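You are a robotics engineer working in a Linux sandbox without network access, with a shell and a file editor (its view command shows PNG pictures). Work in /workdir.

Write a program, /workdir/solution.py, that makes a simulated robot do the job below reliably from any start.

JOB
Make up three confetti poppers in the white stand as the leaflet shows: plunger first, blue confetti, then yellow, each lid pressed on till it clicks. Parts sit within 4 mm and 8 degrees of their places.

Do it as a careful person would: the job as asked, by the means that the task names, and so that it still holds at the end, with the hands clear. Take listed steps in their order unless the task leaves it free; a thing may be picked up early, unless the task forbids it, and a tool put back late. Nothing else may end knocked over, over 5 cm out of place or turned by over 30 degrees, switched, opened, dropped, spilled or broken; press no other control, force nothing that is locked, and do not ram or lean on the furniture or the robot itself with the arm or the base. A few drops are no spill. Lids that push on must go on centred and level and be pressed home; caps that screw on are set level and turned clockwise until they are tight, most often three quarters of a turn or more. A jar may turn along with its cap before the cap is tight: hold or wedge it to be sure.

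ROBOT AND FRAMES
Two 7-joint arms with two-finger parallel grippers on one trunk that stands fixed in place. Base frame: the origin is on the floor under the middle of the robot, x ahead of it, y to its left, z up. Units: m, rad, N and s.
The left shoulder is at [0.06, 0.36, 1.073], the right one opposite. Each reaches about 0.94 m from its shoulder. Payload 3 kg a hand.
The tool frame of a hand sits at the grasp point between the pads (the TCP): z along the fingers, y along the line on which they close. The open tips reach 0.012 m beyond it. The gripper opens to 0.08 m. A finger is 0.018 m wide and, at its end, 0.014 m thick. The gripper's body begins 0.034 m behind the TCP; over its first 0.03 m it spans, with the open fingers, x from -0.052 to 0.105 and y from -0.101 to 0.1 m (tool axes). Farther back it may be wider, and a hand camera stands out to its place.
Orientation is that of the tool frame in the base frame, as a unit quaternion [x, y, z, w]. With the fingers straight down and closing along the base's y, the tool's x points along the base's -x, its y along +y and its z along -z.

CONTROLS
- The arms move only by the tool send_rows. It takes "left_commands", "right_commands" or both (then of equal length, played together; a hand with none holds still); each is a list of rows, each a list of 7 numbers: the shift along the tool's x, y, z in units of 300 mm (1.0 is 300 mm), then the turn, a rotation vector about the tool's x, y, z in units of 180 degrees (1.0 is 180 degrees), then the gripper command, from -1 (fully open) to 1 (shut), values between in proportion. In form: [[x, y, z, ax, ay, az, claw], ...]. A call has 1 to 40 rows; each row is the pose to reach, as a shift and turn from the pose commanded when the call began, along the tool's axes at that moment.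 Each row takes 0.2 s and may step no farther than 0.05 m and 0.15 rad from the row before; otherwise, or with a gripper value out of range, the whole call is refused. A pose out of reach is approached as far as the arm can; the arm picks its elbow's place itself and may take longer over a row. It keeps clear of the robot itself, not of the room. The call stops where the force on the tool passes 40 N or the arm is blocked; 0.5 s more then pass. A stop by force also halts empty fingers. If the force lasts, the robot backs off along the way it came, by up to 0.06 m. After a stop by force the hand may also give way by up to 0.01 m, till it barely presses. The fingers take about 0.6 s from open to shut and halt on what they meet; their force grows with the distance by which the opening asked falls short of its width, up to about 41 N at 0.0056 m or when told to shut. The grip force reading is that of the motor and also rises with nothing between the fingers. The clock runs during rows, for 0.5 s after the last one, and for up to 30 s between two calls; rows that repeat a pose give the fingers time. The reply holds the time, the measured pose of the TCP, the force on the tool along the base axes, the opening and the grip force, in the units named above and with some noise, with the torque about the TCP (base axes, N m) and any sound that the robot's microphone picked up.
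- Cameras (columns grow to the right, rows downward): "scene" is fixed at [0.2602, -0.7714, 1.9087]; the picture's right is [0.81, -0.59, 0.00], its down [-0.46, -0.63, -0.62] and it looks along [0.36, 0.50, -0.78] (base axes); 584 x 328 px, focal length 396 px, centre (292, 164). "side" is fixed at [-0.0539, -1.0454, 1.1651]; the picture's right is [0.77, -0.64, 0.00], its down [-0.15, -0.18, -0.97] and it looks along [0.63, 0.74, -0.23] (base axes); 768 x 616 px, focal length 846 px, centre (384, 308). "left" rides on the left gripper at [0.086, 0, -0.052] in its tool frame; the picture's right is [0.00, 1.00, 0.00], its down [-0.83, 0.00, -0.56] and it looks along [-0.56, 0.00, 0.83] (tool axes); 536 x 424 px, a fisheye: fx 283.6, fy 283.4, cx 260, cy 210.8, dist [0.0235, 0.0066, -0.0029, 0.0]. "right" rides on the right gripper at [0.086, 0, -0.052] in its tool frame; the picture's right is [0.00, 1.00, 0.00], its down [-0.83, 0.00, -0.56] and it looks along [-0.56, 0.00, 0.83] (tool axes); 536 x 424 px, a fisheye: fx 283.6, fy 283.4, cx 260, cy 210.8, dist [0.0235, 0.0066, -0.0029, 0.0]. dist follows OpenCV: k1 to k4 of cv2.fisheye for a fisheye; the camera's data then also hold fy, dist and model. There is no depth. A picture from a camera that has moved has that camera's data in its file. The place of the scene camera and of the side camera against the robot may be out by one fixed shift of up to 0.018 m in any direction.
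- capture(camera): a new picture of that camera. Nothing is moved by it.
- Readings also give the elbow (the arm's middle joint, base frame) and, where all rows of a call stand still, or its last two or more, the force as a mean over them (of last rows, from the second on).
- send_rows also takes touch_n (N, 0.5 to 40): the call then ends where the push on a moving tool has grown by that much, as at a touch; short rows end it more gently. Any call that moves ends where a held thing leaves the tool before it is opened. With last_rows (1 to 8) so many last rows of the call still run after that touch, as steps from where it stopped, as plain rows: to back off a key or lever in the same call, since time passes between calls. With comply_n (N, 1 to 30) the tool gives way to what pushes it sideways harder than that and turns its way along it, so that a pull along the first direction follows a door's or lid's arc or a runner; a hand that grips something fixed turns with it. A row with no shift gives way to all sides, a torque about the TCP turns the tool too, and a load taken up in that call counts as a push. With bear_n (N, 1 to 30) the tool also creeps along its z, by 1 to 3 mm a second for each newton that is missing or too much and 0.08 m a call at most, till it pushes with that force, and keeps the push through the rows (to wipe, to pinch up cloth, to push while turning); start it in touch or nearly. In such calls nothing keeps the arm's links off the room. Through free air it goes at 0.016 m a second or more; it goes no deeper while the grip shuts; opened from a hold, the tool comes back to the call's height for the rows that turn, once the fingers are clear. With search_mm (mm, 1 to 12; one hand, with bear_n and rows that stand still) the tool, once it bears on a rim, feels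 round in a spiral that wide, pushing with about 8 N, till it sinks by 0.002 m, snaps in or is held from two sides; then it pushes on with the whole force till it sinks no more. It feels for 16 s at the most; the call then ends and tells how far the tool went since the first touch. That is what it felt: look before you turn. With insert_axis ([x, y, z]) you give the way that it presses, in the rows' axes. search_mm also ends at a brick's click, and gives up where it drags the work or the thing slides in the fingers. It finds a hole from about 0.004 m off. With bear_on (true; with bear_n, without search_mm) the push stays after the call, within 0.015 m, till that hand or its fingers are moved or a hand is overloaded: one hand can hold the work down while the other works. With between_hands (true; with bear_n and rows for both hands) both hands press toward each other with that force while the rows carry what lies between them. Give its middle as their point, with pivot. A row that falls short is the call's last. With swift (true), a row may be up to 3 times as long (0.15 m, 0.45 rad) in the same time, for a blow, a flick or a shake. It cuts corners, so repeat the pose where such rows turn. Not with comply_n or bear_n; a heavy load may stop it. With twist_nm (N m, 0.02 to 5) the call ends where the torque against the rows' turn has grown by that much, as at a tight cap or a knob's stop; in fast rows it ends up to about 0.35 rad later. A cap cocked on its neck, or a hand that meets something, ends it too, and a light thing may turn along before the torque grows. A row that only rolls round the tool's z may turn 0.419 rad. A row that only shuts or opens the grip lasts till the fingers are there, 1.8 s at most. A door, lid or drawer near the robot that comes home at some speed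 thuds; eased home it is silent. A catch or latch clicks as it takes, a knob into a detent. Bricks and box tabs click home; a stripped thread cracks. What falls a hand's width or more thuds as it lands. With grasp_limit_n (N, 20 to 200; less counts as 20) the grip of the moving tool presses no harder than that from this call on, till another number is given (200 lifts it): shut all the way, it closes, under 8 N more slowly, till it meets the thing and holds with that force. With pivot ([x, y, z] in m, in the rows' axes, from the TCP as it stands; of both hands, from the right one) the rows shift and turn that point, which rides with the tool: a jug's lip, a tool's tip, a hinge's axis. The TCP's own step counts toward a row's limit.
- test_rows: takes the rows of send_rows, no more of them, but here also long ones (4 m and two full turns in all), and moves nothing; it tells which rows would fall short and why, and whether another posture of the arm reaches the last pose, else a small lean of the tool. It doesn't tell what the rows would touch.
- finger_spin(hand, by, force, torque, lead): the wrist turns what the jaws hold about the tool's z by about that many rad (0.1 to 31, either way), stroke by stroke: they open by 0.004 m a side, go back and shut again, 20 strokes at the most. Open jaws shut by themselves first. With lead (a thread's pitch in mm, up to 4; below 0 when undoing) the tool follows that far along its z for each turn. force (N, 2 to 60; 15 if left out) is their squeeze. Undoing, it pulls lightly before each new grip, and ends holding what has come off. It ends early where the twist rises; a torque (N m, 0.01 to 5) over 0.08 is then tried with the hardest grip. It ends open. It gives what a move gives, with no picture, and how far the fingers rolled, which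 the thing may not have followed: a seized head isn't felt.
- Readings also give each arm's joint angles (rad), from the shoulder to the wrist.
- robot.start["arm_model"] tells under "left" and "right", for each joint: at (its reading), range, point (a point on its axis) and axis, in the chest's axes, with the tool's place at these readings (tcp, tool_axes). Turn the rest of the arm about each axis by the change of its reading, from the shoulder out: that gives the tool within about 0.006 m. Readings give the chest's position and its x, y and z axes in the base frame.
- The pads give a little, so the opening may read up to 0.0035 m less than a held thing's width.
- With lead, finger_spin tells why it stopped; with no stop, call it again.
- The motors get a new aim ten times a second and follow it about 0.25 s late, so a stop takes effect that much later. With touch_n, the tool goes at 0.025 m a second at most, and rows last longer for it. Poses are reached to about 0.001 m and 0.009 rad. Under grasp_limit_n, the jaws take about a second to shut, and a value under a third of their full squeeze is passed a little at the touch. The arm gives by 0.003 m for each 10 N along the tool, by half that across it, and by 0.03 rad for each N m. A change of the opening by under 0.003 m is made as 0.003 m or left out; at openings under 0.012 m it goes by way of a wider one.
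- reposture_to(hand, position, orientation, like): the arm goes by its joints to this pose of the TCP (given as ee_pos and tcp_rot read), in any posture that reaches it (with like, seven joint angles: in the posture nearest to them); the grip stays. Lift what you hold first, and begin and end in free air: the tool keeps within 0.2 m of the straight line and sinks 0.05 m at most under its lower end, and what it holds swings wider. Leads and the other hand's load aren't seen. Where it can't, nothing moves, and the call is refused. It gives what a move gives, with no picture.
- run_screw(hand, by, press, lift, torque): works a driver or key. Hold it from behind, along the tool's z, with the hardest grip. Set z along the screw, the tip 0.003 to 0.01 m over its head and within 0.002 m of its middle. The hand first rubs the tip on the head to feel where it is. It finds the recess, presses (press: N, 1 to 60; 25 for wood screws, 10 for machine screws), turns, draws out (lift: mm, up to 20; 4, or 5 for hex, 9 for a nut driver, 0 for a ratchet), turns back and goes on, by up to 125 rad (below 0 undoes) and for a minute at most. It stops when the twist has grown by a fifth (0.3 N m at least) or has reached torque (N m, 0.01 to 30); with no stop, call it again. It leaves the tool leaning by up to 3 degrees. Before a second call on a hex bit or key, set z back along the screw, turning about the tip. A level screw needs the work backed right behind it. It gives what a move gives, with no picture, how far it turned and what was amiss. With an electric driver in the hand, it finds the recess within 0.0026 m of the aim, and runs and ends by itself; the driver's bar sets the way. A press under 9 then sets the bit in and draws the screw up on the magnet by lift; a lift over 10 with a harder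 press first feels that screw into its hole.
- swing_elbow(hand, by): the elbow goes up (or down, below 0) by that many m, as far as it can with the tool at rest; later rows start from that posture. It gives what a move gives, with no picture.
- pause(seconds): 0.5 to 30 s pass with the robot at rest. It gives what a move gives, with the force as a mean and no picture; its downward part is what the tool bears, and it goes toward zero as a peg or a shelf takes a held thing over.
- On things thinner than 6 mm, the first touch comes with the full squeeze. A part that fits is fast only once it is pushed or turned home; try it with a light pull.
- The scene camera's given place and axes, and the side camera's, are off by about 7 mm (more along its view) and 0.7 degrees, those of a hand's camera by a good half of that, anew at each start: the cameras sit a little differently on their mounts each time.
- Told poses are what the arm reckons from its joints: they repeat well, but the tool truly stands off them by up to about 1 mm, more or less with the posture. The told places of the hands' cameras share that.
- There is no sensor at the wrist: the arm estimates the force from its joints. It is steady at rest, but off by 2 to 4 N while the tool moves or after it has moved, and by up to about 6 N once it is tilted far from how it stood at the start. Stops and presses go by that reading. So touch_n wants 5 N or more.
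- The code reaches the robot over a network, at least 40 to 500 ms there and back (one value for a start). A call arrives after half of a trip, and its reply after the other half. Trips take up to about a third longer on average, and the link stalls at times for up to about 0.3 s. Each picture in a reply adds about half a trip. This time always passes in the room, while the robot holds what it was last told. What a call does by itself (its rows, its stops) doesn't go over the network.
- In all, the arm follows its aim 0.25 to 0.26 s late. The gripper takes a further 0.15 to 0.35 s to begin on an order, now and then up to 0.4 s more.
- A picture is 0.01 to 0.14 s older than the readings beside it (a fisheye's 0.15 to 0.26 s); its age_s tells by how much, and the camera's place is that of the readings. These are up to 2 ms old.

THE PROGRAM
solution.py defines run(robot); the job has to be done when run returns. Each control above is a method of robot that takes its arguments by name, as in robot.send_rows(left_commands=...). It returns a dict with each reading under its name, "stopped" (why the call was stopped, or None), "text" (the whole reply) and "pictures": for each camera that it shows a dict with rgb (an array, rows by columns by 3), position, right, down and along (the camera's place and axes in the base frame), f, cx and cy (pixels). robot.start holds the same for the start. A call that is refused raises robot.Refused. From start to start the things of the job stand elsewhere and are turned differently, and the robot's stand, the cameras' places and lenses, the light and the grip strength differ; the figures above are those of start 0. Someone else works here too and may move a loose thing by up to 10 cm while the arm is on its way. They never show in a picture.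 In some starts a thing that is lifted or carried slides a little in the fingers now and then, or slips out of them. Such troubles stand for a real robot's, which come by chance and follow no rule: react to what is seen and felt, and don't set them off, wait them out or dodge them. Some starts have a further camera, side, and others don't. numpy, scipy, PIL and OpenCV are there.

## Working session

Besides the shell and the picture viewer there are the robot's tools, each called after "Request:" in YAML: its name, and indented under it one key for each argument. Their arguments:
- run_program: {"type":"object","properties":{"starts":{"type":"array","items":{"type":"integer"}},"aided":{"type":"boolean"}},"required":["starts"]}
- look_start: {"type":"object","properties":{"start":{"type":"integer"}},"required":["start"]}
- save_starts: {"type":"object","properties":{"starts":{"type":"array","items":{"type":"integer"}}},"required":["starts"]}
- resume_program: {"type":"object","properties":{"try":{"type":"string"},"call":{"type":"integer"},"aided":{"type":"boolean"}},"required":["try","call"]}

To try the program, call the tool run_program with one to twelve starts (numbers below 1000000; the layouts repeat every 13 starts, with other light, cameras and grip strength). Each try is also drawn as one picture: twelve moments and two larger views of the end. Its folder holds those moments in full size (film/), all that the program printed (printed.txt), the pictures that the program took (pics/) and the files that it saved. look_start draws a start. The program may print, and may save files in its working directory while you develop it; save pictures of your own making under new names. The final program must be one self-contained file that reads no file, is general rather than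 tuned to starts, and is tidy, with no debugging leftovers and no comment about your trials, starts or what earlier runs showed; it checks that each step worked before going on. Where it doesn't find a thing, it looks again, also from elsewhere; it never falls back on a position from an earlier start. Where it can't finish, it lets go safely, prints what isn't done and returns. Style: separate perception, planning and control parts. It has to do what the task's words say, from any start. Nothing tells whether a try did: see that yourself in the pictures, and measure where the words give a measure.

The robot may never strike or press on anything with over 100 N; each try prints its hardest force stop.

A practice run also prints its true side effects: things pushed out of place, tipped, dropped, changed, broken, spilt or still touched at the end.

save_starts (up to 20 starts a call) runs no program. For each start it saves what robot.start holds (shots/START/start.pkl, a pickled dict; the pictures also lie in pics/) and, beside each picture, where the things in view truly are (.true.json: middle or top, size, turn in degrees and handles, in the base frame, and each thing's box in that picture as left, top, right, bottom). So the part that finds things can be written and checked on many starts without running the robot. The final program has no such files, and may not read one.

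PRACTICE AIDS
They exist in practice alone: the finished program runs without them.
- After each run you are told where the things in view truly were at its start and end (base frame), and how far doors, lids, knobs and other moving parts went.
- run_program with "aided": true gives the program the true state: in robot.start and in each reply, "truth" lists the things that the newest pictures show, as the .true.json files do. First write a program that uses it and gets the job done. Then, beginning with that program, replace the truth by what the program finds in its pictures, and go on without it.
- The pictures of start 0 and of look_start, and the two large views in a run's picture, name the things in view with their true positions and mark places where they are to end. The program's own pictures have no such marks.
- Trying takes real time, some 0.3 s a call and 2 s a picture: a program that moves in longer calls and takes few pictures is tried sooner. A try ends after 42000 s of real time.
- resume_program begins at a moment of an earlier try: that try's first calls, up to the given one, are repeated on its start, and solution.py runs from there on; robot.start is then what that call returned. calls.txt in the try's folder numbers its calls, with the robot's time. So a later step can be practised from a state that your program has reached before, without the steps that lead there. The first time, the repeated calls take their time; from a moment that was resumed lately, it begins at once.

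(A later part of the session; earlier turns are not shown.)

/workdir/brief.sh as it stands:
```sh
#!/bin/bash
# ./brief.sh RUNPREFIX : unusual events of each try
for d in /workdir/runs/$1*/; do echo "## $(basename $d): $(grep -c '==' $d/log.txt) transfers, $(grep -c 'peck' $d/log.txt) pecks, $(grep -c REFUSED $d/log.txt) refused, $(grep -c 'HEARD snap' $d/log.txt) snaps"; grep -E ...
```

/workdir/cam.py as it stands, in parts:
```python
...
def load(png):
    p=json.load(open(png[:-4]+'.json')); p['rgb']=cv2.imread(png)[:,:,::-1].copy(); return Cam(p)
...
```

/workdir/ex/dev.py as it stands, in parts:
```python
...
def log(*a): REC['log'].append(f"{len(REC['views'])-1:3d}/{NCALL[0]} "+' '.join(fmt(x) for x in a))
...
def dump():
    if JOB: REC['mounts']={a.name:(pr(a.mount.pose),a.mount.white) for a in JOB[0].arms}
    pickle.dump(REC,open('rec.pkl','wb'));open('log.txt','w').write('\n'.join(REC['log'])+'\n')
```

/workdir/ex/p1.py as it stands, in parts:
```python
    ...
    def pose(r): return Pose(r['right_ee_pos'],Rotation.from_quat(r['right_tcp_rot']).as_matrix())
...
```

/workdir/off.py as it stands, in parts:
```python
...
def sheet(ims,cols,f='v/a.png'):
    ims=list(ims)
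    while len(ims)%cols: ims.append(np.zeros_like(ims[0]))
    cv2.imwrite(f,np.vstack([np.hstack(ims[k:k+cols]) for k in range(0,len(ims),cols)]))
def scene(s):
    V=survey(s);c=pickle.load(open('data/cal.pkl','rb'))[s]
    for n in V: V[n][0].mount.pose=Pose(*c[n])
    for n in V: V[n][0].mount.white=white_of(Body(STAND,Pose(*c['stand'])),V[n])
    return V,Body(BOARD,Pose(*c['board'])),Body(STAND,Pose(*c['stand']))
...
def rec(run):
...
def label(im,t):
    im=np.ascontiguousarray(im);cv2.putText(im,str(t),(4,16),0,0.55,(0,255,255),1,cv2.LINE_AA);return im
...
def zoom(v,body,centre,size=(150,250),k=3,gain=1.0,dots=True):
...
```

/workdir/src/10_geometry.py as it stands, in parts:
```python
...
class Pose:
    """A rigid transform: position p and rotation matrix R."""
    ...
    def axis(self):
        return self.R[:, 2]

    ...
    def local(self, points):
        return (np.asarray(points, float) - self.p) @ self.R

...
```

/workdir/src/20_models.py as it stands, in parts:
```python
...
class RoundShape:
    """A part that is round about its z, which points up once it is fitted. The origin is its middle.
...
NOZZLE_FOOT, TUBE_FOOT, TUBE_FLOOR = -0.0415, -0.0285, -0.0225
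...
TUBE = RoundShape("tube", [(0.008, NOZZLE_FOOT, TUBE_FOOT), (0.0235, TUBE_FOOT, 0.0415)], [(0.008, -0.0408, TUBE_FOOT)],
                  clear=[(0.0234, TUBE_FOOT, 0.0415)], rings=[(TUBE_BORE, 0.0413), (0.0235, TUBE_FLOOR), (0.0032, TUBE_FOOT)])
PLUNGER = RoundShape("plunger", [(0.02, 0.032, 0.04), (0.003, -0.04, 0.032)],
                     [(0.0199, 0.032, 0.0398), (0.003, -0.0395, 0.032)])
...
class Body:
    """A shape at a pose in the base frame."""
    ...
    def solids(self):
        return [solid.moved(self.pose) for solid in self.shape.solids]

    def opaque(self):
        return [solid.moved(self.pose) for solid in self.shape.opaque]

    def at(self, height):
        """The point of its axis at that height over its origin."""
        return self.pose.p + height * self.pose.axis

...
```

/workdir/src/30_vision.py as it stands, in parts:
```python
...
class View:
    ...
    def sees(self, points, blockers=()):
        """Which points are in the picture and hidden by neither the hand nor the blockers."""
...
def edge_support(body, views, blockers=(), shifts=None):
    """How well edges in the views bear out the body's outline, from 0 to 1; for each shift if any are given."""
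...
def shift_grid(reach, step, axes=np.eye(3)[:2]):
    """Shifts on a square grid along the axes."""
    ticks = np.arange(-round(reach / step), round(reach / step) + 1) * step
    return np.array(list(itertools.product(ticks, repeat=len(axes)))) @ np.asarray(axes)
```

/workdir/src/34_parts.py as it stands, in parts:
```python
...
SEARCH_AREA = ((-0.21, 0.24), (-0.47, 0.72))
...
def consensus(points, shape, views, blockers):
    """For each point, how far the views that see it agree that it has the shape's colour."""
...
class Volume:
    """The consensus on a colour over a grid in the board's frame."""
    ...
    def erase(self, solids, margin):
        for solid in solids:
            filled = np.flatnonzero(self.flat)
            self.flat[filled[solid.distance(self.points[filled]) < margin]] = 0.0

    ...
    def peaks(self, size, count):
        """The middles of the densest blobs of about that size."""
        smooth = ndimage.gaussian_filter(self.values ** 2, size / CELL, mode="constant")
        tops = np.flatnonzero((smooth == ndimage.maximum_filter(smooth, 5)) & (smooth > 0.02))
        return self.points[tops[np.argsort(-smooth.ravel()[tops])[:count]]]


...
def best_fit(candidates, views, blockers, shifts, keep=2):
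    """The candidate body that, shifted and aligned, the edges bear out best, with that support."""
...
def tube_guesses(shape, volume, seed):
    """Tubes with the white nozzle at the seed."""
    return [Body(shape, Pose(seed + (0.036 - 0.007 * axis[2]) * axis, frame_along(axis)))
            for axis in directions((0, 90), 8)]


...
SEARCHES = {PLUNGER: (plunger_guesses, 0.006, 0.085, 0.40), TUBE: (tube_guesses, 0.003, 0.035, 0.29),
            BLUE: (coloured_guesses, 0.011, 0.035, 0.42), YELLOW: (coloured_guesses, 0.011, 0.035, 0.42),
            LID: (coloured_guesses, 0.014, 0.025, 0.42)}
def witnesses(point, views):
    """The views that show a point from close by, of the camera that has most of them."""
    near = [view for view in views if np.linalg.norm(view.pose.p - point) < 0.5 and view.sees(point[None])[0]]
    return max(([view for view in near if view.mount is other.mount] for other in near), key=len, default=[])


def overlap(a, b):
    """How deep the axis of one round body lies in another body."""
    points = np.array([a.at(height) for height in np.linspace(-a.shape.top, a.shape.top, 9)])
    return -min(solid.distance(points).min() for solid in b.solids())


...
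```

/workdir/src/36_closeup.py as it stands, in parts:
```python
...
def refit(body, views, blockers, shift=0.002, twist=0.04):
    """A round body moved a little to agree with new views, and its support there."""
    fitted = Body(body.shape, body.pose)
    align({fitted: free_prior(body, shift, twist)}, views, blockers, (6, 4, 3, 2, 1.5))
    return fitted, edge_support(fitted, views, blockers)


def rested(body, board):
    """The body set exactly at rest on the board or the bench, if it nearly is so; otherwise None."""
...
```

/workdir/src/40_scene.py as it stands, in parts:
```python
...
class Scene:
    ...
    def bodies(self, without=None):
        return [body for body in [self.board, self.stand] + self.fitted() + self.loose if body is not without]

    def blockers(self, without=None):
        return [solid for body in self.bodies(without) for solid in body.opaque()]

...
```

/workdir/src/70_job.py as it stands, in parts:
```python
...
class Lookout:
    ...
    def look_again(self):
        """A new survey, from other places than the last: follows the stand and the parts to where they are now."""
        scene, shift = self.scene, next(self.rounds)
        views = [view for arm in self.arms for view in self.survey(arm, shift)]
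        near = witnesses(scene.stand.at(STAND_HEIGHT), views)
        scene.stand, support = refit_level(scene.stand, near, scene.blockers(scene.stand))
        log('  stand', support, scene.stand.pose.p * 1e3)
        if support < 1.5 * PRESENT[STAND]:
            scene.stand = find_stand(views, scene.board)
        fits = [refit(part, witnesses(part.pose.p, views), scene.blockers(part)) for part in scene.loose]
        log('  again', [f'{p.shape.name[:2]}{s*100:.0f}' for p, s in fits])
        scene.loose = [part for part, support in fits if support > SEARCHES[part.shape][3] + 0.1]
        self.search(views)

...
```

Request:
run_program:
  starts: [27,28,29,30,31,34,35,36]

```text
start 27: the program ran to its end; ended at 986 s after 729 calls; force stops 0; side effects: none; picture: runs/013_start27/film.png
truly, at the start (base frame, m): popper tube middle [0.759, 0.28, 0.79], turned -174.0 degrees; popper plunger middle [0.772, 0.471, 0.752], turned 121.0 degrees; blue confetti stack middle [0.85, -0.18, 0.762], turned -90.0 degrees; yellow confetti stack middle [0.85, -0.265, 0.762], turned -90.0 degrees; popper tube middle [0.626, 0.321, 0.79], turned -163.0 degrees; popper plunger middle [0.669, 0.425, 0.761], turned -79.0 degrees; blue confetti stack middle [0.777, -0.377, 0.762], turned -39.0 degrees; yellow confetti stack middle [0.765, -0.18, 0.762], turned -90.0 degrees; popper tube middle [0.638, 0.066, 0.79], turned -58.0 degrees; popper plunger middle [0.585, 0.217, 0.756], turned 145.0 degrees; blue confetti stack middle [0.765, -0.265, 0.762], turned -90.0 degrees; yellow confetti stack middle [0.85, -0.35, 0.762], turned -90.0 degrees; popper lid middle [0.675, -0.18, 0.755], turned -90.0 degrees; popper lid middle [0.675, -0.265, 0.755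], turned -90.0 degrees; popper lid middle [0.593, -0.399, 0.752], turned 51.0 degrees; popper kit board middle [0.75, 0.02, 0.764], turned -90.0 degrees
truly, at the end (base frame, m): popper tube middle [0.801, 0.105, 0.859], turned 127.0 degrees; popper plunger middle [0.802, 0.106, 0.805], turned 71.0 degrees; blue confetti stack middle [0.801, -0.064, 0.858], turned -130.0 degrees; yellow confetti stack middle [0.801, 0.019, 0.884], turned -11.0 degrees; popper tube middle [0.801, 0.02, 0.859], turned 137.0 degrees; popper plunger middle [0.801, -0.065, 0.805], turned 74.0 degrees; blue confetti stack middle [0.8, 0.104, 0.858], turned -38.0 degrees; yellow confetti stack middle [0.801, 0.107, 0.884], turned -69.0 degrees; popper tube middle [0.801, -0.065, 0.859], turned -88.0 degrees; popper plunger middle [0.801, 0.02, 0.804], turned 103.0 degrees; blue confetti stack middle [0.802, 0.02, 0.858], turned -71.0 degrees; yellow confetti stack middle [0.801, -0.063, 0.884], turned -60.0 degrees; popper lid middle [0.801, -0.065, 0.897], turned -50.0 degrees; popper lid middle [0.801, 0.02, 0.897], turned -139.0 degrees; popper lid middle [0.801, 0.105, 0.897], turned -167.0 degrees
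Popper 1 is made up and its lid has clicked.
Popper 2 is made up and its lid has clicked.
Popper 3 is made up and its lid has clicked.

start 28: the program ran to its end; ended at 1238 s after 798 calls; force stops 0; side effects: none; picture: runs/013_start28/film.png
truly, at the start (base frame, m): popper tube middle [0.788, 0.393, 0.79], turned 51.0 degrees; popper plunger middle [0.818, 0.531, 0.752], turned 155.0 degrees; blue confetti stack middle [0.812, -0.409, 0.762], turned 31.0 degrees; yellow confetti stack middle [0.85, -0.265, 0.762], turned -90.0 degrees; popper tube middle [0.628, 0.466, 0.781], turned 44.0 degrees; popper plunger middle [0.628, 0.319, 0.761], turned -158.0 degrees; blue confetti stack middle [0.726, -0.417, 0.76], turned -134.0 degrees; yellow confetti stack middle [0.765, -0.18, 0.762], turned -90.0 degrees; popper tube middle [0.624, 0.224, 0.79], turned 122.0 degrees; popper plunger middle [0.781, 0.239, 0.769], turned -76.0 degrees; blue confetti stack middle [0.765, -0.265, 0.762], turned -90.0 degrees; yellow confetti stack middle [0.886, -0.417, 0.76], turned -104.0 degrees; popper lid middle [0.675, -0.18, 0.755], turned -90.0 degrees; popper lid middle [0.675, -0.265, 0.755], turned -90.0 degrees; popper lid middle [0.642, -0.391, 0.755], turned 15.0 degrees; popper stand middle [0.8, 0.02, 0.79], turned -90.0 degrees
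truly, at the end (base frame, m): popper tube middle [0.801, 0.106, 0.859], turned -30.0 degrees; popper plunger middle [0.801, 0.02, 0.805], turned 75.0 degrees; blue confetti stack middle [0.801, -0.065, 0.858], turned 52.0 degrees; yellow confetti stack middle [0.803, 0.021, 0.884], turned -61.0 degrees; popper tube middle [0.8, -0.064, 0.859], turned 44.0 degrees; popper plunger middle [0.8, -0.065, 0.805], turned 81.0 degrees; blue confetti stack middle [0.802, 0.105, 0.858], turned -47.0 degrees; yellow confetti stack middle [0.803, 0.106, 0.884], turned -67.0 degrees; popper tube middle [0.802, 0.02, 0.859], turned 63.0 degrees; popper plunger middle [0.801, 0.107, 0.805], turned 54.0 degrees; blue confetti stack middle [0.803, 0.02, 0.858], turned -69.0 degrees; yellow confetti stack middle [0.801, -0.064, 0.884], turned 6.0 degrees; popper lid middle [0.8, -0.064, 0.897], turned -45.0 degrees; popper lid middle [0.802, 0.02, 0.897], turned -137.0 degrees; popper lid middle [0.801, 0.106, 0.897], turned 114.0 degrees
Popper 1 is made up and its lid has clicked.
Popper 2 is made up and its lid has clicked.
Popper 3 is made up and its lid has clicked.

start 29: the program ran to its end; ended at 2413 s after 1608 calls; force stops 0; side effects: none; picture: runs/013_start29/film.png
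truly, at the start (base frame, m): popper tube middle [0.844, 0.531, 0.763], turned -8.0 degrees; popper plunger middle [0.674, 0.423, 0.761], turned -53.0 degrees; blue confetti stack middle [0.85, -0.18, 0.762], turned -90.0 degrees; yellow confetti stack middle [0.85, -0.265, 0.762], turned -90.0 degrees; popper tube middle [0.643, 0.321, 0.79], turned 137.0 degrees; popper plunger middle [0.732, 0.311, 0.761], turned 24.0 degrees; blue confetti stack middle [0.75, -0.406, 0.762], turned -57.0 degrees; yellow confetti stack middle [0.765, -0.18, 0.762], turned -90.0 degrees; popper tube middle [0.693, -0.06, 0.79], turned -153.0 degrees; popper plunger middle [0.648, 0.225, 0.761], turned 10.0 degrees; blue confetti stack middle [0.765, -0.265, 0.762], turned -90.0 degrees; yellow confetti stack middle [0.85, -0.35, 0.762], turned -90.0 degrees; popper lid middle [0.675, -0.18, 0.755], turned -90.0 degrees; popper lid middle [0.675, -0.265, 0.755], turned -90.0 degrees; popper lid middle [0.643, -0.385, 0.755], turned -119.0 degrees; popper kit board middle [0.75, 0.02, 0.764], turned -90.0 degrees
truly, at the end (base frame, m): popper tube middle [0.649, 0.042, 0.772], turned 100.0 degrees; popper plunger middle [0.674, 0.423, 0.761], turned -53.0 degrees; blue confetti stack middle [0.85, -0.18, 0.762], turned -90.0 degrees; yellow confetti stack middle [0.85, -0.265, 0.762], turned -90.0 degrees; popper tube middle [0.8, 0.021, 0.859], turned 77.0 degrees; popper plunger middle [0.8, 0.021, 0.805], turned 32.0 degrees; blue confetti stack middle [0.8, 0.021, 0.858], turned -17.0 degrees; yellow confetti stack middle [0.8, 0.022, 0.884], turned -69.0 degrees; popper tube middle [0.801, -0.065, 0.859], turned -153.0 degrees; popper plunger middle [0.801, -0.065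, 0.805], turned 26.0 degrees; blue confetti stack middle [0.8, -0.066, 0.858], turned -90.0 degrees; yellow confetti stack middle [0.8, -0.066, 0.884], turned -73.0 degrees; popper lid middle [0.801, -0.065, 0.897], turned -139.0 degrees; popper lid middle [0.635, -0.099, 0.776], turned 90.0 degrees; popper lid middle [0.8, 0.021, 0.897], turned -100.0 degrees
tube for popper 3: it is no longer where it was seen; looking again
tube for popper 3: none is to be seen; looking again
tube for popper 3: none is to be seen; looking again
tube for popper 3: none is to be seen; looking again
tube for popper 3: none is to be seen; looking again
plunger for popper 1: something is in the way of the left hand; looking again
plunger for popper 1: something is in the way of the right hand; looking again
plunger for popper 1: something is in the way of the right hand; looking again
plunger for popper 1: something is in the way of the right hand; looking again
plunger for popper 2: something is in the way of the left hand; looking again
plunger for popper 2: something is in the way of the left hand; looking again
plunger for popper 2: something is in the way of the left hand; looking again
plunger for popper 2: something is in the way of the left hand; looking again
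lid for popper 1: it is no longer where it was seen; looking again
Popper 1 is made up and its lid has clicked.
Popper 2 is made up and its lid has clicked.
Not done: popper 3 lacks its tube, plunger, blue confetti, yellow confetti, lid

start 30: the program ran to its end; ended at 1080 s after 783 calls; force stops 0; side effects: none; picture: runs/013_start30/film.png
truly, at the start (base frame, m): popper tube middle [0.756, 0.287, 0.772], turned -82.0 degrees; popper plunger middle [0.698, 0.422, 0.761], turned -101.0 degrees; blue confetti stack middle [0.85, -0.18, 0.762], turned -90.0 degrees; yellow confetti stack middle [0.85, -0.265, 0.762], turned -90.0 degrees; popper tube middle [0.77, 0.419, 0.79], turned 97.0 degrees; popper plunger middle [0.622, 0.366, 0.761], turned 130.0 degrees; blue confetti stack middle [0.74, -0.376, 0.762], turned -7.0 degrees; yellow confetti stack middle [0.765, -0.18, 0.762], turned -90.0 degrees; popper tube middle [0.619, 0.076, 0.79], turned 34.0 degrees; popper plunger middle [0.606, 0.281, 0.756], turned -100.0 degrees; blue confetti stack middle [0.765, -0.265, 0.762], turned -90.0 degrees; yellow confetti stack middle [0.877, -0.385, 0.762], turned 9.0 degrees; popper lid middle [0.675, -0.18, 0.755], turned -90.0 degrees; popper lid middle [0.811, -0.377, 0.755], turned 5.0 degrees; popper lid middle [0.675, -0.35, 0.755], turned -90.0 degrees
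truly, at the end (base frame, m): popper tube middle [0.8, 0.104, 0.859], turned 104.0 degrees; popper plunger middle [0.8, 0.104, 0.805], turned 46.0 degrees; blue confetti stack middle [0.802, -0.063, 0.858], turned -133.0 degrees; yellow confetti stack middle [0.799, 0.02, 0.884], turned -49.0 degrees; popper tube middle [0.801, 0.02, 0.859], turned 77.0 degrees; popper plunger middle [0.802, 0.02, 0.805], turned 72.0 degrees; blue confetti stack middle [0.8, 0.02, 0.858], turned 41.0 degrees; yellow confetti stack middle [0.8, 0.106, 0.884], turned -68.0 degrees; popper tube middle [0.801, -0.064, 0.859], turned -6.0 degrees; popper plunger middle [0.8, -0.064, 0.805], turned 72.0 degrees; blue confetti stack middle [0.799, 0.106, 0.858], turned -99.0 degrees; yellow confetti stack middle [0.802, -0.065, 0.884], turned 39.0 degrees; popper lid middle [0.801, 0.02, 0.897], turned -59.0 degrees; popper lid middle [0.801, -0.064, 0.897], turned 36.0 degrees; popper lid middle [0.8, 0.104, 0.897], turned -12.0 degrees
Popper 1 is made up and its lid has clicked.
Popper 2 is made up and its lid has clicked.
Popper 3 is made up and its lid has clicked.

start 31: the program ran to its end; ended at 1541 s after 932 calls; force stops 0; side effects: none; picture: runs/013_start31/film.png
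truly, at the start (base frame, m): popper tube middle [0.765, 0.546, 0.763], turned 172.0 degrees; popper plunger middle [0.627, 0.405, 0.761], turned 111.0 degrees; blue confetti stack middle [0.85, -0.18, 0.762], turned -90.0 degrees; yellow confetti stack middle [0.85, -0.265, 0.762], turned -90.0 degrees; popper tube middle [0.845, 0.305, 0.793], turned -90.0 degrees; popper plunger middle [0.72, 0.371, 0.761], turned 169.0 degrees; blue confetti stack middle [0.785, -0.4, 0.762], turned 106.0 degrees; yellow confetti stack middle [0.765, -0.18, 0.762], turned -90.0 degrees; popper tube middle [0.641, 0.147, 0.79], turned 160.0 degrees; popper plunger middle [0.767, 0.265, 0.761], turned -37.0 degrees; blue confetti stack middle [0.765, -0.265, 0.762], turned -90.0 degrees; yellow confetti stack middle [0.606, -0.382, 0.762], turned -91.0 degrees; popper lid middle [0.675, -0.18, 0.755], turned -90.0 degrees; popper lid middle [0.675, -0.265, 0.755], turned -90.0 degrees; popper lid middle [0.675, -0.35, 0.755], turned -90.0 degrees; popper kit board middle [0.75, 0.02, 0.764], turned -90.0 degrees
truly, at the end (base frame, m): popper tube middle [0.802, 0.106, 0.859], turned 98.0 degrees; popper plunger middle [0.801, 0.021, 0.804], turned 81.0 degrees; blue confetti stack middle [0.802, -0.066, 0.858], turned -92.0 degrees; yellow confetti stack middle [0.802, -0.064, 0.884], turned -71.0 degrees; popper tube middle [0.801, 0.021, 0.859], turned -110.0 degrees; popper plunger middle [0.801, 0.107, 0.805], turned 29.0 degrees; blue confetti stack middle [0.802, 0.105, 0.858], turned -154.0 degrees; yellow confetti stack middle [0.801, 0.021, 0.884], turned -82.0 degrees; popper tube middle [0.801, -0.065, 0.859], turned -160.0 degrees; popper plunger middle [0.8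, -0.065, 0.805], turned -165.0 degrees; blue confetti stack middle [0.8, 0.02, 0.858], turned -69.0 degrees; yellow confetti stack middle [0.801, 0.105, 0.884], turned -87.0 degrees; popper lid middle [0.801, -0.065, 0.897], turned -120.0 degrees; popper lid middle [0.801, 0.021, 0.897], turned -139.0 degrees; popper lid middle [0.802, 0.106, 0.897], turned -130.0 degrees
plunger for popper 1: it left the fingers; looking again
blue confetti for popper 1: it left the fingers; looking again
Popper 1 is made up and its lid has clicked.
Popper 2 is made up and its lid has clicked.
Popper 3 is made up and its lid has clicked.

start 34: the program ran to its end; ended at 1203 s after 870 calls; force stops 0; side effects: none; picture: runs/013_start34/film.png
truly, at the start (base frame, m): popper tube middle [0.76, 0.489, 0.79], turned -62.0 degrees; popper plunger middle [0.608, 0.602, 0.752], turned 166.0 degrees; blue confetti stack middle [0.85, -0.08, 0.762], turned -90.0 degrees; yellow confetti stack middle [0.85, -0.165, 0.762], turned -90.0 degrees; popper tube middle [0.866, 0.622, 0.763], turned 0.0 degrees; popper plunger middle [0.656, 0.444, 0.761], turned -175.0 degrees; blue confetti stack middle [0.765, -0.25, 0.762], turned -90.0 degrees; yellow confetti stack middle [0.765, -0.08, 0.762], turned -90.0 degrees; popper tube middle [0.625, 0.096, 0.79], turned 66.0 degrees; popper plunger middle [0.802, 0.342, 0.761], turned -16.0 degrees; blue confetti stack middle [0.765, -0.165, 0.762], turned -90.0 degrees; yellow confetti stack middle [0.837, -0.309, 0.762], turned 117.0 degrees; popper lid middle [0.675, -0.08, 0.755], turned -90.0 degrees; popper lid middle [0.675, -0.165, 0.755], turned -90.0 degrees; popper lid middle [0.696, -0.292, 0.755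], turned -13.0 degrees; popper kit board middle [0.75, 0.12, 0.764], turned -90.0 degrees
truly, at the end (base frame, m): popper tube middle [0.801, 0.121, 0.859], turned -133.0 degrees; popper plunger middle [0.8, 0.036, 0.805], turned 113.0 degrees; blue confetti stack middle [0.8, 0.034, 0.858], turned -119.0 degrees; yellow confetti stack middle [0.801, 0.035, 0.884], turned -60.0 degrees; popper tube middle [0.8, 0.206, 0.859], turned -125.0 degrees; popper plunger middle [0.801, 0.121, 0.805], turned 119.0 degrees; blue confetti stack middle [0.803, 0.12, 0.858], turned -41.0 degrees; yellow confetti stack middle [0.802, 0.206, 0.884], turned -170.0 degrees; popper tube middle [0.8, 0.036, 0.859], turned 68.0 degrees; popper plunger middle [0.8, 0.206, 0.805], turned 45.0 degrees; blue confetti stack middle [0.802, 0.205, 0.858], turned -111.0 degrees; yellow confetti stack middle [0.801, 0.12, 0.884], turned 127.0 degrees; popper lid middle [0.8, 0.206, 0.897], turned 9.0 degrees; popper lid middle [0.801, 0.121, 0.897], turned -9.0 degrees; popper lid middle [0.8, 0.036, 0.897], turned 16.0 degrees
Popper 1 is made up and its lid has clicked.
Popper 2 is made up and its lid has clicked.
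Popper 3 is made up and its lid has clicked.

start 35: the program ran to its end; ended at 1340 s after 975 calls; force stops 0; side effects: none; picture: runs/013_start35/film.png
truly, at the start (base frame, m): popper tube middle [0.756, 0.398, 0.772], turned 92.0 degrees; popper plunger middle [0.768, 0.614, 0.752], turned -33.0 degrees; blue confetti stack middle [0.85, -0.08, 0.762], turned -90.0 degrees; yellow confetti stack middle [0.85, -0.165, 0.762], turned -90.0 degrees; popper tube middle [0.622, 0.548, 0.79], turned 152.0 degrees; popper plunger middle [0.728, 0.491, 0.761], turned 150.0 degrees; blue confetti stack middle [0.765, -0.25, 0.762], turned -90.0 degrees; yellow confetti stack middle [0.765, -0.08, 0.762], turned -90.0 degrees; popper tube middle [0.622, 0.258, 0.79], turned 16.0 degrees; popper plunger middle [0.624, 0.35, 0.761], turned 106.0 degrees; blue confetti stack middle [0.765, -0.165, 0.762], turned -90.0 degrees; yellow confetti stack middle [0.85, -0.25, 0.762], turned -90.0 degrees; popper lid middle [0.675, -0.08, 0.755], turned -90.0 degrees; popper lid middle [0.675, -0.165, 0.755], turned -90.0 degrees; popper lid middle [0.669, -0.293, 0.755], turned -120.0 degrees; popper kit board middle [0.75, 0.12, 0.764], turned -90.0 degrees
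truly, at the end (base frame, m): popper tube middle [0.8, 0.205, 0.859], turned -106.0 degrees; popper plunger middle [0.801, 0.12, 0.805], turned -149.0 degrees; blue confetti stack middle [0.802, 0.036, 0.858], turned -113.0 degrees; yellow confetti stack middle [0.8, 0.037, 0.884], turned -70.0 degrees; popper tube middle [0.801, 0.035, 0.859], turned 141.0 degrees; popper plunger middle [0.8, 0.034, 0.805], turned 123.0 degrees; blue confetti stack middle [0.799, 0.119, 0.858], turned -32.0 degrees; yellow confetti stack middle [0.8, 0.207, 0.884], turned -166.0 degrees; popper tube middle [0.8, 0.12, 0.859], turned -29.0 degrees; popper plunger middle [0.801, 0.205, 0.805], turned 65.0 degrees; blue confetti stack middle [0.8, 0.207, 0.858], turned -110.0 degrees; yellow confetti stack middle [0.8, 0.119, 0.884], turned -69.0 degrees; popper lid middle [0.8, 0.205, 0.897], turned 4.0 degrees; popper lid middle [0.8, 0.12, 0.897], turned -12.0 degrees; popper lid middle [0.801, 0.035, 0.897], turned -92.0 degrees
tube for popper 2: it left the fingers; looking again
plunger for popper 2: it doesn't sit in its place; looking again
Popper 1 is made up and its lid has clicked.
Popper 2 is made up and its lid has clicked.
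Popper 3 is made up and its lid has clicked.

start 36: the program ran to its end; ended at 1180 s after 844 calls; force stops 0; side effects: none; picture: runs/013_start36/film.png
truly, at the start (base frame, m): popper tube middle [0.756, 0.39, 0.772], turned 81.0 degrees; popper plunger middle [0.626, 0.377, 0.761], turned 170.0 degrees; blue confetti stack middle [0.85, -0.18, 0.762], turned -90.0 degrees; yellow confetti stack middle [0.85, -0.265, 0.762], turned -90.0 degrees; popper tube middle [0.765, 0.469, 0.781], turned -3.0 degrees; popper plunger middle [0.739, 0.278, 0.761], turned 169.0 degrees; blue confetti stack middle [0.598, -0.401, 0.762], turned 14.0 degrees; yellow confetti stack middle [0.765, -0.18, 0.762], turned -90.0 degrees; popper tube middle [0.631, -0.018, 0.79], turned -141.0 degrees; popper plunger middle [0.611, 0.24, 0.759], turned 126.0 degrees; blue confetti stack middle [0.765, -0.265, 0.762], turned -90.0 degrees; yellow confetti stack middle [0.84, -0.371, 0.762], turned 174.0 degrees; popper lid middle [0.675, -0.18, 0.755], turned -90.0 degrees; popper lid middle [0.675, -0.265, 0.755], turned -90.0 degrees; popper lid middle [0.694, -0.39, 0.755], turned 64.0 degrees; popper kit board middle [0.75, 0.02, 0.764], turned -90.0 degrees
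truly, at the end (base frame, m): popper tube middle [0.802, 0.107, 0.859], turned -66.0 degrees; popper plunger middle [0.801, -0.065, 0.805], turned 167.0 degrees; blue confetti stack middle [0.8, -0.064, 0.858], turned -132.0 degrees; yellow confetti stack middle [0.8, -0.063, 0.884], turned -61.0 degrees; popper tube middle [0.802, 0.021, 0.859], turned -14.0 degrees; popper plunger middle [0.802, 0.106, 0.805], turned 26.0 degrees; blue confetti stack middle [0.802, 0.108, 0.858], turned 20.0 degrees; yellow confetti stack middle [0.802, 0.106, 0.884], turned -70.0 degrees; popper tube middle [0.801, -0.065, 0.859], turned 178.0 degrees; popper plunger middle [0.801, 0.02, 0.804], turned 133.0 degrees; blue confetti stack middle [0.802, 0.022, 0.858], turned -1.0 degrees; yellow confetti stack middle [0.801, 0.022, 0.884], turned -157.0 degrees; popper lid middle [0.801, -0.065, 0.897], turned -60.0 degrees; popper lid middle [0.802, 0.021, 0.897], turned -137.0 degrees; popper lid middle [0.802, 0.107, 0.897], turned 144.0 degrees
Popper 1 is made up and its lid has clicked.
Popper 2 is made up and its lid has clicked.
Popper 3 is made up and its lid has clicked.
```

```bash
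cd /workdir && ./brief.sh 013 | grep -v "^   .*found" | head -70; head -60 runs/013_start29/log.txt | cut -c1-150
```

```text
## 013_start27: 15 transfers, 15 pecks, 0 refused, 3 snaps
104/672 lid 0 r p20:
   110/729 END [5, 5, 5] {0, 1, 2}
## 013_start28: 17 transfers, 15 pecks, 0 refused, 3 snaps
110/740 lid 0 r p20:
   116/798 END [5, 5, 5] {0, 1, 2}
## 013_start29: 25 transfers, 10 pecks, 0 refused, 2 snaps
35/191 tube 2 l p-30:
   36/197 FAILED it is no longer where it was seen
   50/254 FAILED none is to be seen
   64/311 FAILED none is to be seen
   78/368 FAILED none is to be seen
   92/424 FAILED none is to be seen
106/480 plunger 0 l p180:
   110/520 FAILED something is in the way of the left hand
127/602 plunger 0 r p-40:
   128/610 FAILED something is in the way of the right hand
142/670 plunger 0 r p-60:
   143/679 FAILED something is in the way of the right hand
157/739 plunger 0 r p-20:
   158/748 FAILED something is in the way of the right hand
172/809 plunger 1 l p-20:
   174/820 FAILED something is in the way of the left hand
185/866 plunger 1 l p-60:
   187/880 FAILED something is in the way of the left hand
201/941 plunger 1 l p-40:
   202/949 FAILED something is in the way of the left hand
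216/1009 plunger 1 l p-40:
   218/1020 FAILED something is in the way of the left hand
278/1413 lid 0 r p20:
   280/1424 FAILED it is no longer where it was seen
291/1471 lid 0 r p-20:
305/1544 lid 0 r p20:
   311/1608 END [5, 5, 0] {0, 1}
## 013_start30: 17 transfers, 15 pecks, 0 refused, 3 snaps
111/724 lid 0 r p20:
   117/783 END [5, 5, 5] {0, 1, 2}
## 013_start31: 19 transfers, 15 pecks, 0 refused, 3 snaps
38/209 plunger 0 l p180:
   40/226 HEARD thud
   40/226 FAILED it left the fingers
87/528 blue 0 r p20:
   89/546 HEARD thud
   89/546 FAILED it left the fingers
136/872 lid 0 r p20:
   142/932 END [5, 5, 5] {0, 1, 2}
## 013_start34: 18 transfers, 17 pecks, 0 refused, 3 snaps
112/800 lid 0 r p20:
   (2 more pecks)
   120/870 END [5, 5, 5] {0, 1, 2}
## 013_start35: 18 transfers, 18 pecks, 0 refused, 3 snaps
25/128 tube 1 l p-15:
   27/141 FAILED it left the fingers
44/224 tube 2 l p-75:
   48/249 SLID 0.51 [1.6 0.1 1.6] [-0.0 0.3 0.0]
57/309 plunger 1 l p-70:
   65/363 FAILED it doesn't sit in its place
144/912 lid 0 r p20:
   (2 more pecks)
   150/975 END [5, 5, 5] {0, 1, 2}
## 013_start36: 19 transfers, 15 pecks, 0 refused, 3 snaps
116/788 lid 0 r p20:
   122/844 END [5, 5, 5] {0, 1, 2}
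 20/85 bearings ['0.82', '0.88', '0.66', '0.87'] [800.5 18.0 748.1]
 20/85   found blue confetti ['[14.8 -284.6 14.5]1', '[99.6 -199.4 14.2]2', '[-0.1 -425.6 14.4]2']
 20/85   found yellow confetti ['[99.9 -284.6 14.8]1', '[14.8 -199.6 14.4]1', '[99.8 -369.5 15.1]1']
 20/85   found lid ['[-75.1 -199.7 7.2]0', '[-75.0 -284.7 7.6]1', '[-107.0 -404.5 7.1]1']
 20/85   found plunger ['[-18.0 291.1 12.2]77', '[-102.7 204.2 12.0]77', '[-76.4 403.8 12.3]77']
 20/85   found tube ['[-57.0 -79.4 41.9]0', '[-106.9 301.3 41.6]0', '[93.8 511.1 14.0]90']
 20/85 == tube 0 r w47 p-30 -150/30>-150/30 c0.5+0.6 True
 21/91   seen 0.64 [0.1 -0.1 -0.4] 0.10
 22/95   seen 0.59 [0.2 0.1 -0.4] 0.13
 22/98   gripped 0.0468 0.0470
 23/104     fit 0.36[0.4 -0.7] 0.28[-0.6 1.8] 0.36[0.4 -0.7] 0.31
 23/104   load  0.36 [0.4 -0.3 -0.7] [-0.3 0.3 0.2]
 23/104     stand 0.77 [-0.3 0.8 -0.9]
 24/107     fit 0.39[0.6 -1.0] 0.11[2.3 0.6] 0.39[0.6 -1.0] 0.25
 24/107   load  0.39 [0.6 -0.7 -1.0] [-0.3 0.3 0.2]
 24/107     stand 0.76 [-0.0 0.8 -0.8]
 25/110     fit 0.41[0.6 -1.0] 0.19[2.4 0.9] 0.41[0.6 -1.0] 0.27
 25/110   load  0.41 [0.6 -0.7 -1.0] [-0.3 0.3 0.2]
 25/110     stand 0.72 [-0.1 0.7 -0.9]
 25/112   peck (0, 0) [0.4 -0.1 0.4] 13.00
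 26/121     seated 0.34 0.0000 True
 26/121 == tube 1 l w47 p-30 -180/30>120/30 c0.4+0.7 True
 27/126   seen 0.63 [1.0 -0.0 -0.1] 0.15
 28/130   seen 0.53 [1.0 -0.1 -0.0] 0.15
 28/133   gripped 0.0456 0.0470
 29/143     fit 0.28[-0.2 -0.7] 0.10[1.7 2.3] 0.34[0.3 -1.7] -0.29
 29/143   load  0.28 [-0.2 -0.2 -0.7] [0.1 -0.4 -0.0]
 29/143     stand 0.56 [-0.1 0.1 0.0]
 30/146     fit 0.28[-0.5 -0.4] 0.08[1.7 1.4] 0.36[0.1 -1.6] -0.37
 30/146   load  0.28 [-0.5 0.0 -0.4] [0.3 -0.4 -0.2]
 30/146     stand 0.50 [-0.1 -0.0 0.1]
 31/149     fit 0.25[-0.8 0.2] 0.15[1.1 2.1] 0.34[0.2 -2.1] -0.48
 31/149   load  0.25 [-0.8 0.3 0.2] [0.1 -0.1 -0.0]
 31/149     stand 0.45 [0.0 0.4 0.3]
 31/151   peck (0, 0) [0.4 -0.4 -0.9] 13.00
 32/160     seated 0.31 0.0000 True
 32/160 == tube 2 l w70 p180 172/30>-90/20 c0.8+0.6 False
 33/165   seen 0.42 [0.2 0.3 0.5] 0.0593
 34/169   seen 0.38 [0.4 0.3 0.5] 0.0689
 34/172   gripped 0.0698 0.0700
 35/185     fit 0.44[0.8 -0.5] 0.44[0.8 -0.5] 0.44[0.8 -0.5] 0.0000
 35/187   set down [0.4 0.1 0.5] [-0.1 1.4 2.2]
 35/191 == tube 2 l w47 p-30 -0/60>120/30 c0.5+0.6 True
 36/197   seen 0.21 [0.2 1.9 0.0] 0.44
 36/197   TROUBLE it is no longer where it was seen
 36/197   FAILED it is no longer where it was seen
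 47/241   stand 0.66 [800.4 17.7 747.5]
 47/241   again ['bl76', 'bl63', 'bl75', 'ye79', 'ye81', 'ye80', 'li85', 'li87', 'li81', 'pl65', 'pl60', 'pl62', 'tu18']
 47/241   found tube []
 47/241   found tube []
 48/248     seated 0.17 0.0000 True
 49/251     seated 0.12 0.0000 True
 50/254     seated 0.12 0.0020 True
 50/254   FAILED none is to be seen
 61/298   stand 0.68 [800.1 18.5 747.4]
 61/298   again ['bl76', 'bl71', 'bl69', 'ye79', 'ye82', 'ye75', 'li85', 'li86', 'li80', 'pl62', 'pl58', 'pl63']
 61/298   found tube []
 61/298   found tube []
 62/305     seated 0.15 0.0000 True
 63/308     seated 0.12 0.0040 True
```

```bash
cd /workdir && export OMP_NUM_THREADS=1 && cat > t_y.py <<'E'
from off import *
R=rec('013_start29')
v=R[36];t=[b for b in v.scene.loose if b.shape is TUBE][0];print(t.pose.p,t.pose.axis)
c=np.array([0.649,0.042,0.772])
ims=[label(zoom(v,[t],c,(150,130),3),36)]
for k in range(37,48):
    v=R[k]
    if v.sees(c[None])[0] and np.linalg.norm(v.pose.p-c)<0.45: ims.append(label(zoom(v,[t],c,(150,130),3,dots=len(ims)%2==0),k))
print(len(ims));sheet(ims[:6],3)
E
python3 t_y.py
```

```text
[0.6491 0.0482 0.7709] [-1.      0.0011  0.    ]
5
```

View /workdir/v/a.png

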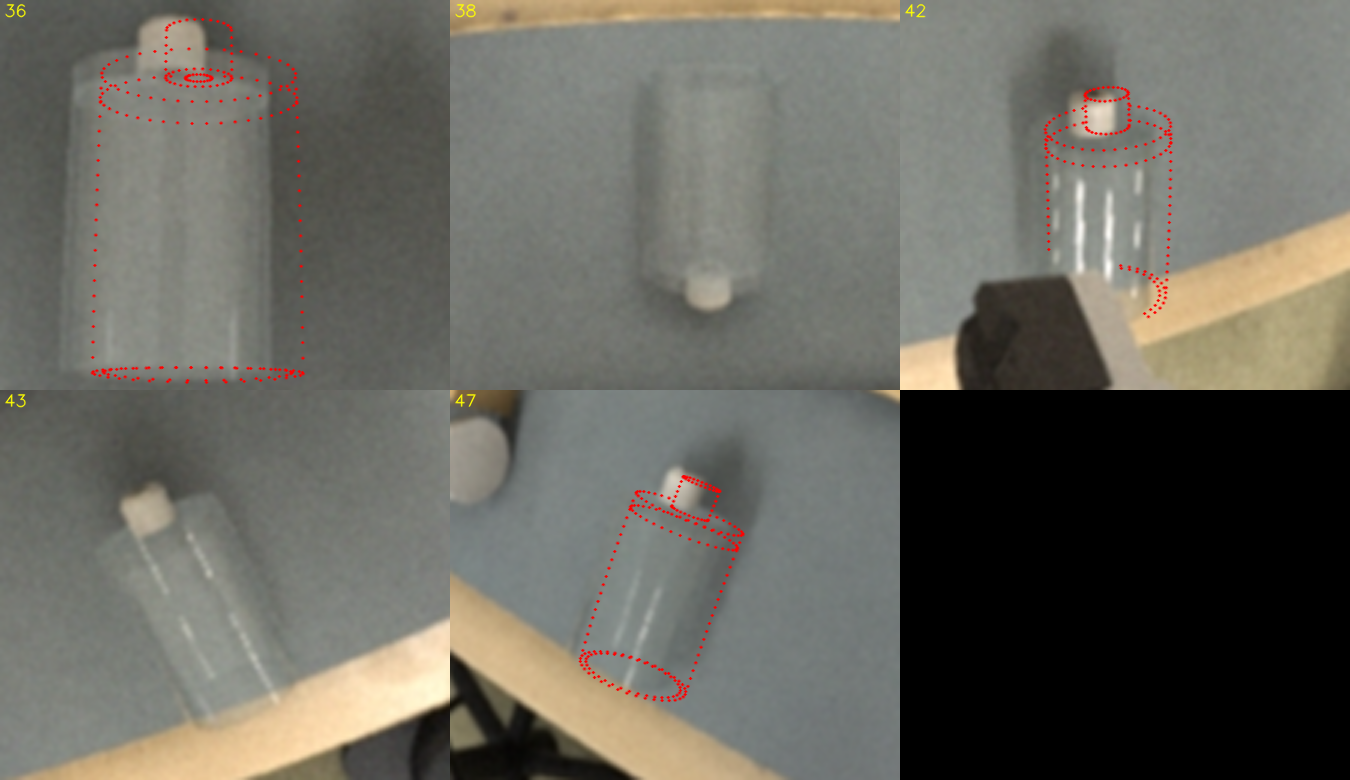

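```bash
cd /workdir && export OMP_NUM_THREADS=1 && cat > t_y.py <<'E'
from off import *
R=rec('013_start29')
c=np.array([0.649,0.042,0.772])
t0=[b for b in R[36].scene.loose if b.shape is TUBE][0]
for a,b in ((37,48),(51,62),(65,76),(79,90)):
    views=[R[k] for k in range(a,b)];sc=R[b].scene
    near=witnesses(c,views)
    t=Body(TUBE,Pose(c-[0,0,.001],t0.pose.R));f,s=refit(t,near,sc.blockers())
    print(a,len(near),[v.arm[0] for v in views if v.sees(c[None])[0] and np.linalg.norm(v.pose.p-c)<0.5],f'{s:.2f}',f.pose.p,f.pose.axis,[f'{edge_support(f,[v],sc.blockers()):.2f}' for v in near])
    bl=sc.blockers()
    vol=Volume(TUBE,views,sc.board,bl,SEARCH_AREA,0.035);vol.erase([s for b in sc.bodies()[1:] for s in b.solids()],0.004)
    P=vol.peaks(0.003,60);d=np.linalg.norm(P-f.at(-0.036),axis=1);print('   seed rank',d.argmin(),len(P),(P[d.argmin()]-f.at(-0.036))*1e3)
    seed=P[d.argmin()];n=witnesses(seed,views)
    s,b=best_fit(tube_guesses(TUBE,vol,seed),n,bl,shift_grid(0.005,0.0025,np.eye(3)));print('   fit',len(n),f'{s:.2f}',b.pose.p,b.pose.axis)
E
python3 t_y.py
```

```text
37 4 ['l', 'l', 'l', 'l', 'r', 'r'] 0.03 [0.6483 0.0423 0.7678] [-0.9956  0.0938 -0.0019] ['0.04', '0.02', '0.00', '0.03']
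   seed rank 5 60 [ 0.4458 17.2295  9.4844]
   fit 5 0.22 [0.6496 0.055  0.7709] [-0.9999  0.0113  0.0039]
51 4 ['l', 'l', 'l', 'r', 'r', 'r', 'r'] 0.03 [0.65   0.0406 0.7719] [-0.9994  0.0195 -0.0301] ['0.06', '0.09', '-0.03', '-0.02']
   seed rank 4 60 [-1.3803 16.1684  4.3685]
   fit 3 0.23 [0.6493 0.0551 0.772 ] [-0.9998  0.0173  0.0049]
65 3 ['l', 'l', 'l', 'r', 'r'] -0.00 [0.6494 0.0413 0.7717] [-0.9979  0.064  -0.0052] ['0.07', '-0.06', '-0.03']
   seed rank 5 60 [-0.7457 17.0971  5.5282]
   fit 3 0.22 [0.6494 0.0551 0.7715] [-0.9999  0.0124  0.0096]
79 4 ['l', 'l', 'l', 'l', 'r', 'r'] 0.01 [0.6496 0.0406 0.7673] [-0.9994  0.0343 -0.0108] ['0.05', '-0.04', '-0.04', '0.08']
   seed rank 5 60 [-1.0124 16.7322  9.695 ]
   fit 5 0.22 [0.6496 0.055  0.7712] [-1.      0.0078  0.0017]
```

```bash
cd /workdir && export OMP_NUM_THREADS=1 && cat > t_y.py <<'E'
from off import *
import os
# true and best false support per shape, in the first survey of recorded runs
def cands(shape,views,sc,others):
    guesses,size,top,least=SEARCHES[shape]
    bl=[s for b in [sc.board]+others for s in b.opaque()]
    vol=Volume(shape,views,sc.board,bl,SEARCH_AREA,top);vol.erase([s for b in others for s in b.solids()],0.004)
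    out=[]
    for seed in vol.peaks(size,10):
        n,c=witnesses(seed,views),guesses(shape,vol,seed)
        if len(n)>=2 and c:
            s,b=best_fit(c,n,bl,shift_grid(0.005,0.0025,np.eye(3)))
            low=sc.board.pose.local(b.at(-b.shape.top*np.sign(b.pose.axis[2])))[2]
            if low>-0.013 and all(overlap(b,o)<0.002 for o in others): out.append((s,len(n),rested(b,sc.board) is not None))
    return sorted(out,reverse=True)
for run in sys.argv[1:]:
    R=rec(run);n=int(R.log[0].split('/')[0])+1;views=[R[k] for k in range(n)];sc=R[n].scene
    o=run[4:]
    for shape in (TUBE,PLUNGER):
        tr=[edge_support(b,witnesses(b.pose.p,views),sc.blockers(b)) for b in sc.loose if b.shape is shape]
        o+=f' | {shape.name[:4]} true '+' '.join(f'{s*100:.0f}' for s in tr)+' false '+' '.join(f'{s*100:.0f}/{n}{"r"*r}' for s,n,r in cands(shape,views,sc,sc.bodies()[1:])[:3])
    print(o,flush=True)
E
(python3 t_y.py 013_start27 013_start28 013_start29 013_start30 012_start23 012_start24 012_start25 > v/o1.txt 2>&1 &  python3 t_y.py 013_start31 013_start34 013_start35 013_start36 012_start26 012_start32 012_start33 > v/o2.txt 2>&1; wait); cat v/o1.txt v/o2.txt
```

```text
start27 | tube true 62 54 53 false 32/5r 20/5r 18/5r | plun true 64 61 61 false 31/8 26/6 21/7
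start28 | tube true 59 55 50 false 24/6 19/5 18/5 | plun true 66 58 59 false 31/8 29/3 27/8
start29 | tube true 48 44 41 false 28/5r 21/3 21/3 | plun true 66 64 58 false 23/8 21/8 19/8
start30 | tube true 53 47 46 false 27/6r 25/6 19/4r | plun true 60 59 53 false 31/6 25/8 24/8
start23 | tube true 52 48 38 false 25/9r 24/10 20/10r | plun true 66 61 60 false 30/7 19/6 16/4
start24 | tube true 60 55 47 false 25/5 17/10r 17/6r | plun true 71 67 56 false 24/7 23/5 21/6
start25 | tube true 54 39 43 false 19/4r 17/4r 17/8r | plun true 67 63 61 false 20/5 18/7 16/7
start31 | tube true 54 49 45 false 18/4 17/10r 16/9r | plun true 72 69 56 false 26/7 24/6 22/8
start34 | tube true 56 44 36 false 30/7 28/7 22/10 | plun true 68 58 56 false 17/4 16/6 16/5
start35 | tube true 52 51 44 false 15/3 15/5 15/9 | plun true 62 60 57 false 26/9 25/6 24/5
start36 | tube true 57 51 47 false 23/10r 19/7 17/4 | plun true 68 64 64 false 23/6 16/2 10/5
start26 | tube true 53 48 38 false 22/9r 21/4r 19/8 | plun true 65 62 61 false 54/7r 28/4 27/8
start32 | tube true 59 56 53 false 21/10 16/4r 16/3r | plun true 65 65 63 false 22/7 18/4 18/9
start33 | tube true 59 55 56 false 20/6 20/9r 18/4 | plun true 74 71 67 false 34/9 30/5 27/4
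```

```bash
cd /workdir && export OMP_NUM_THREADS=1 && cat > t_tube.py <<'E'
from off import *
# collects true tubes and false tube candidates of recorded surveys -> data/tubes_RUN.pkl
def cands(shape,views,sc,others):
    guesses,size,top,least=SEARCHES[shape]
    bl=[s for b in [sc.board]+others for s in b.opaque()]
    vol=Volume(shape,views,sc.board,bl,SEARCH_AREA,top);vol.erase([s for b in others for s in b.solids()],0.004)
    out=[]
    for seed in vol.peaks(size,10):
        n,c=witnesses(seed,views),guesses(shape,vol,seed)
        if len(n)>=2 and c:
            s,b=best_fit(c,n,bl,shift_grid(0.005,0.0025,np.eye(3)))
            low=sc.board.pose.local(b.at(-b.shape.top*np.sign(b.pose.axis[2])))[2]
            if low>-0.013 and all(overlap(b,o)<0.002 for o in others): out.append((s,b))
    return sorted(out,key=lambda x:-x[0])
for run in sys.argv[1:]:
    R=rec(run);n=int(R.log[0].split('/')[0])+1;spans=[(0,n)]+([(37,48),(51,62),(65,76),(79,90)] if run=='013_start29' else [])
    D=[]
    for a,b in spans:
        views=[R[k] for k in range(a,b)];sc=R[b].scene
        D+=[(a,b,1,t.pose.p,t.pose.R) for t in sc.loose if t.shape is TUBE]
        for s,t in cands(TUBE,views,sc,sc.bodies()[1:])[:4]:
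            D.append((a,b,int(a>0 and np.linalg.norm(t.pose.p-[.6495,.055,.771])<.004),t.pose.p,t.pose.R))
    pickle.dump(D,open(f'data/tubes_{run}.pkl','wb'))
E
(python3 t_tube.py 013_start27 013_start28 013_start29 013_start30 012_start23 012_start24 > v/o1.txt 2>&1 &  python3 t_tube.py 012_start25 013_start31 013_start34 013_start35 013_start36 012_start26 012_start32 012_start33 > v/o2.txt 2>&1; wait); cat v/o1.txt v/o2.txt
cat > t_y.py <<'E'
from off import *
NOZ=RoundShape('n',[(0.008,NOZZLE_FOOT,TUBE_FOOT)],[(0.008,-0.0408,TUBE_FOOT)])
rows=[]
for f in sorted(glob.glob('data/tubes_*.pkl')):
    run=f[11:-4];R=rec(run);V={}
    for a,b,ok,p,Rm in pickle.load(open(f,'rb')):
        if a not in V: V[a]=[R[k] for k in range(a,b)]
        sc=R[b].scene;t=Body(TUBE,Pose(p,Rm));bl=[s for o in sc.bodies() if np.linalg.norm(o.pose.p-p)>1e-6 for s in o.opaque()]
        n=witnesses(t.at(-0.036),V[a])
        s=edge_support(t,n,bl);sn=edge_support(Body(NOZ,t.pose),n,bl)
        w=float(consensus(np.array([t.at(-0.035)]),TUBE,n,bl)[0])
        rows.append((ok,s,sn,w,len(n),np.degrees(np.arccos(t.pose.axis[2])),*(sc.board.pose.local(p)*1e3)))
A=np.array(rows);np.save('v/tube_feat.npy',A);np.set_printoptions(precision=2)
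T=A[A[:,0]==1];F=A[A[:,0]==0]
print(len(T),len(F));print(T[np.argsort(T[:,1])][:10,1:]);print(T[np.argsort(T[:,2])][:4,1:]);print(F[np.argsort(-F[:,1])][:10,1:]);print(F[np.argsort(-F[:,2])][:6,1:])
E
python3 t_y.py
```

```text
46 68
[[   0.22    0.44    1.      5.     89.9  -101.04   36.83   23.86]
 [   0.22    0.48    1.      3.     89.45 -101.18   36.99   24.09]
 [   0.22    0.43    1.      5.     89.78 -100.98   36.8    23.55]
 [   0.23    0.47    1.      3.     89.72 -101.25   36.94   24.61]
 [   0.37    0.42    1.      5.     89.95  115.56  501.73   14.11]
 [   0.37    0.4     1.     11.     89.83    6.07  369.83   23.16]
 [   0.38    0.36    1.      4.     89.92   82.25  491.49   14.15]
 [   0.38    0.43    0.98    7.      0.07  -96.88   -4.13   41.91]
 [   0.41    0.41    1.      5.     89.95   93.79  511.06   14.02]
 [   0.42    0.41    0.92   11.     90.      6.21  361.47   23.76]]
[[   0.38    0.36    1.      4.     89.92   82.25  491.49   14.15]
 [   0.45    0.38    0.8     6.      0.18 -106.94  301.26   41.62]
 [   0.44    0.38    0.97   10.     89.9     5.66  277.61   23.18]
 [   0.37    0.4     1.     11.     89.83    6.07  369.83   23.16]]
[[   0.33    0.33    0.      6.     87.69  -62.53  369.54   13.36]
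 [   0.3     0.3     0.      7.     93.94 -121.16  317.14   10.92]
 [   0.28    0.29    0.      8.     91.   -122.58  300.54    8.32]
 [   0.27    0.12    0.23    6.     86.64  178.87 -422.96   24.59]
 [   0.27    0.17    0.      6.     88.    -63.77  369.64   15.97]
 [   0.25    0.32    0.      5.     85.11  105.23 -411.75   -0.12]
 [   0.24    0.25    0.28   10.     93.    -43.48  250.1     9.6 ]
 [   0.24    0.11    0.      1.      8.36  213.04 -119.99   51.04]
 [   0.24    0.25    0.29   10.     92.43  -43.86  247.59   10.78]
 [   0.24    0.12    0.95    6.     91.89  -81.93  277.06    8.21]]
[[   0.21    0.45    0.      3.     87.5  -110.52 -353.73   -1.42]
 [   0.17    0.43    0.      4.     83.   -112.7  -357.09   -0.51]
 [   0.18    0.38    0.      4.     83.57 -113.24 -352.31    1.54]
 [   0.17    0.36    0.      3.     87.07 -113.02 -359.38   -0.45]
 [   0.23    0.34    1.      3.     95.8  -111.72 -405.84   -2.68]
 [   0.19    0.33    0.      3.     87.21 -111.5  -388.24   -4.81]]
```

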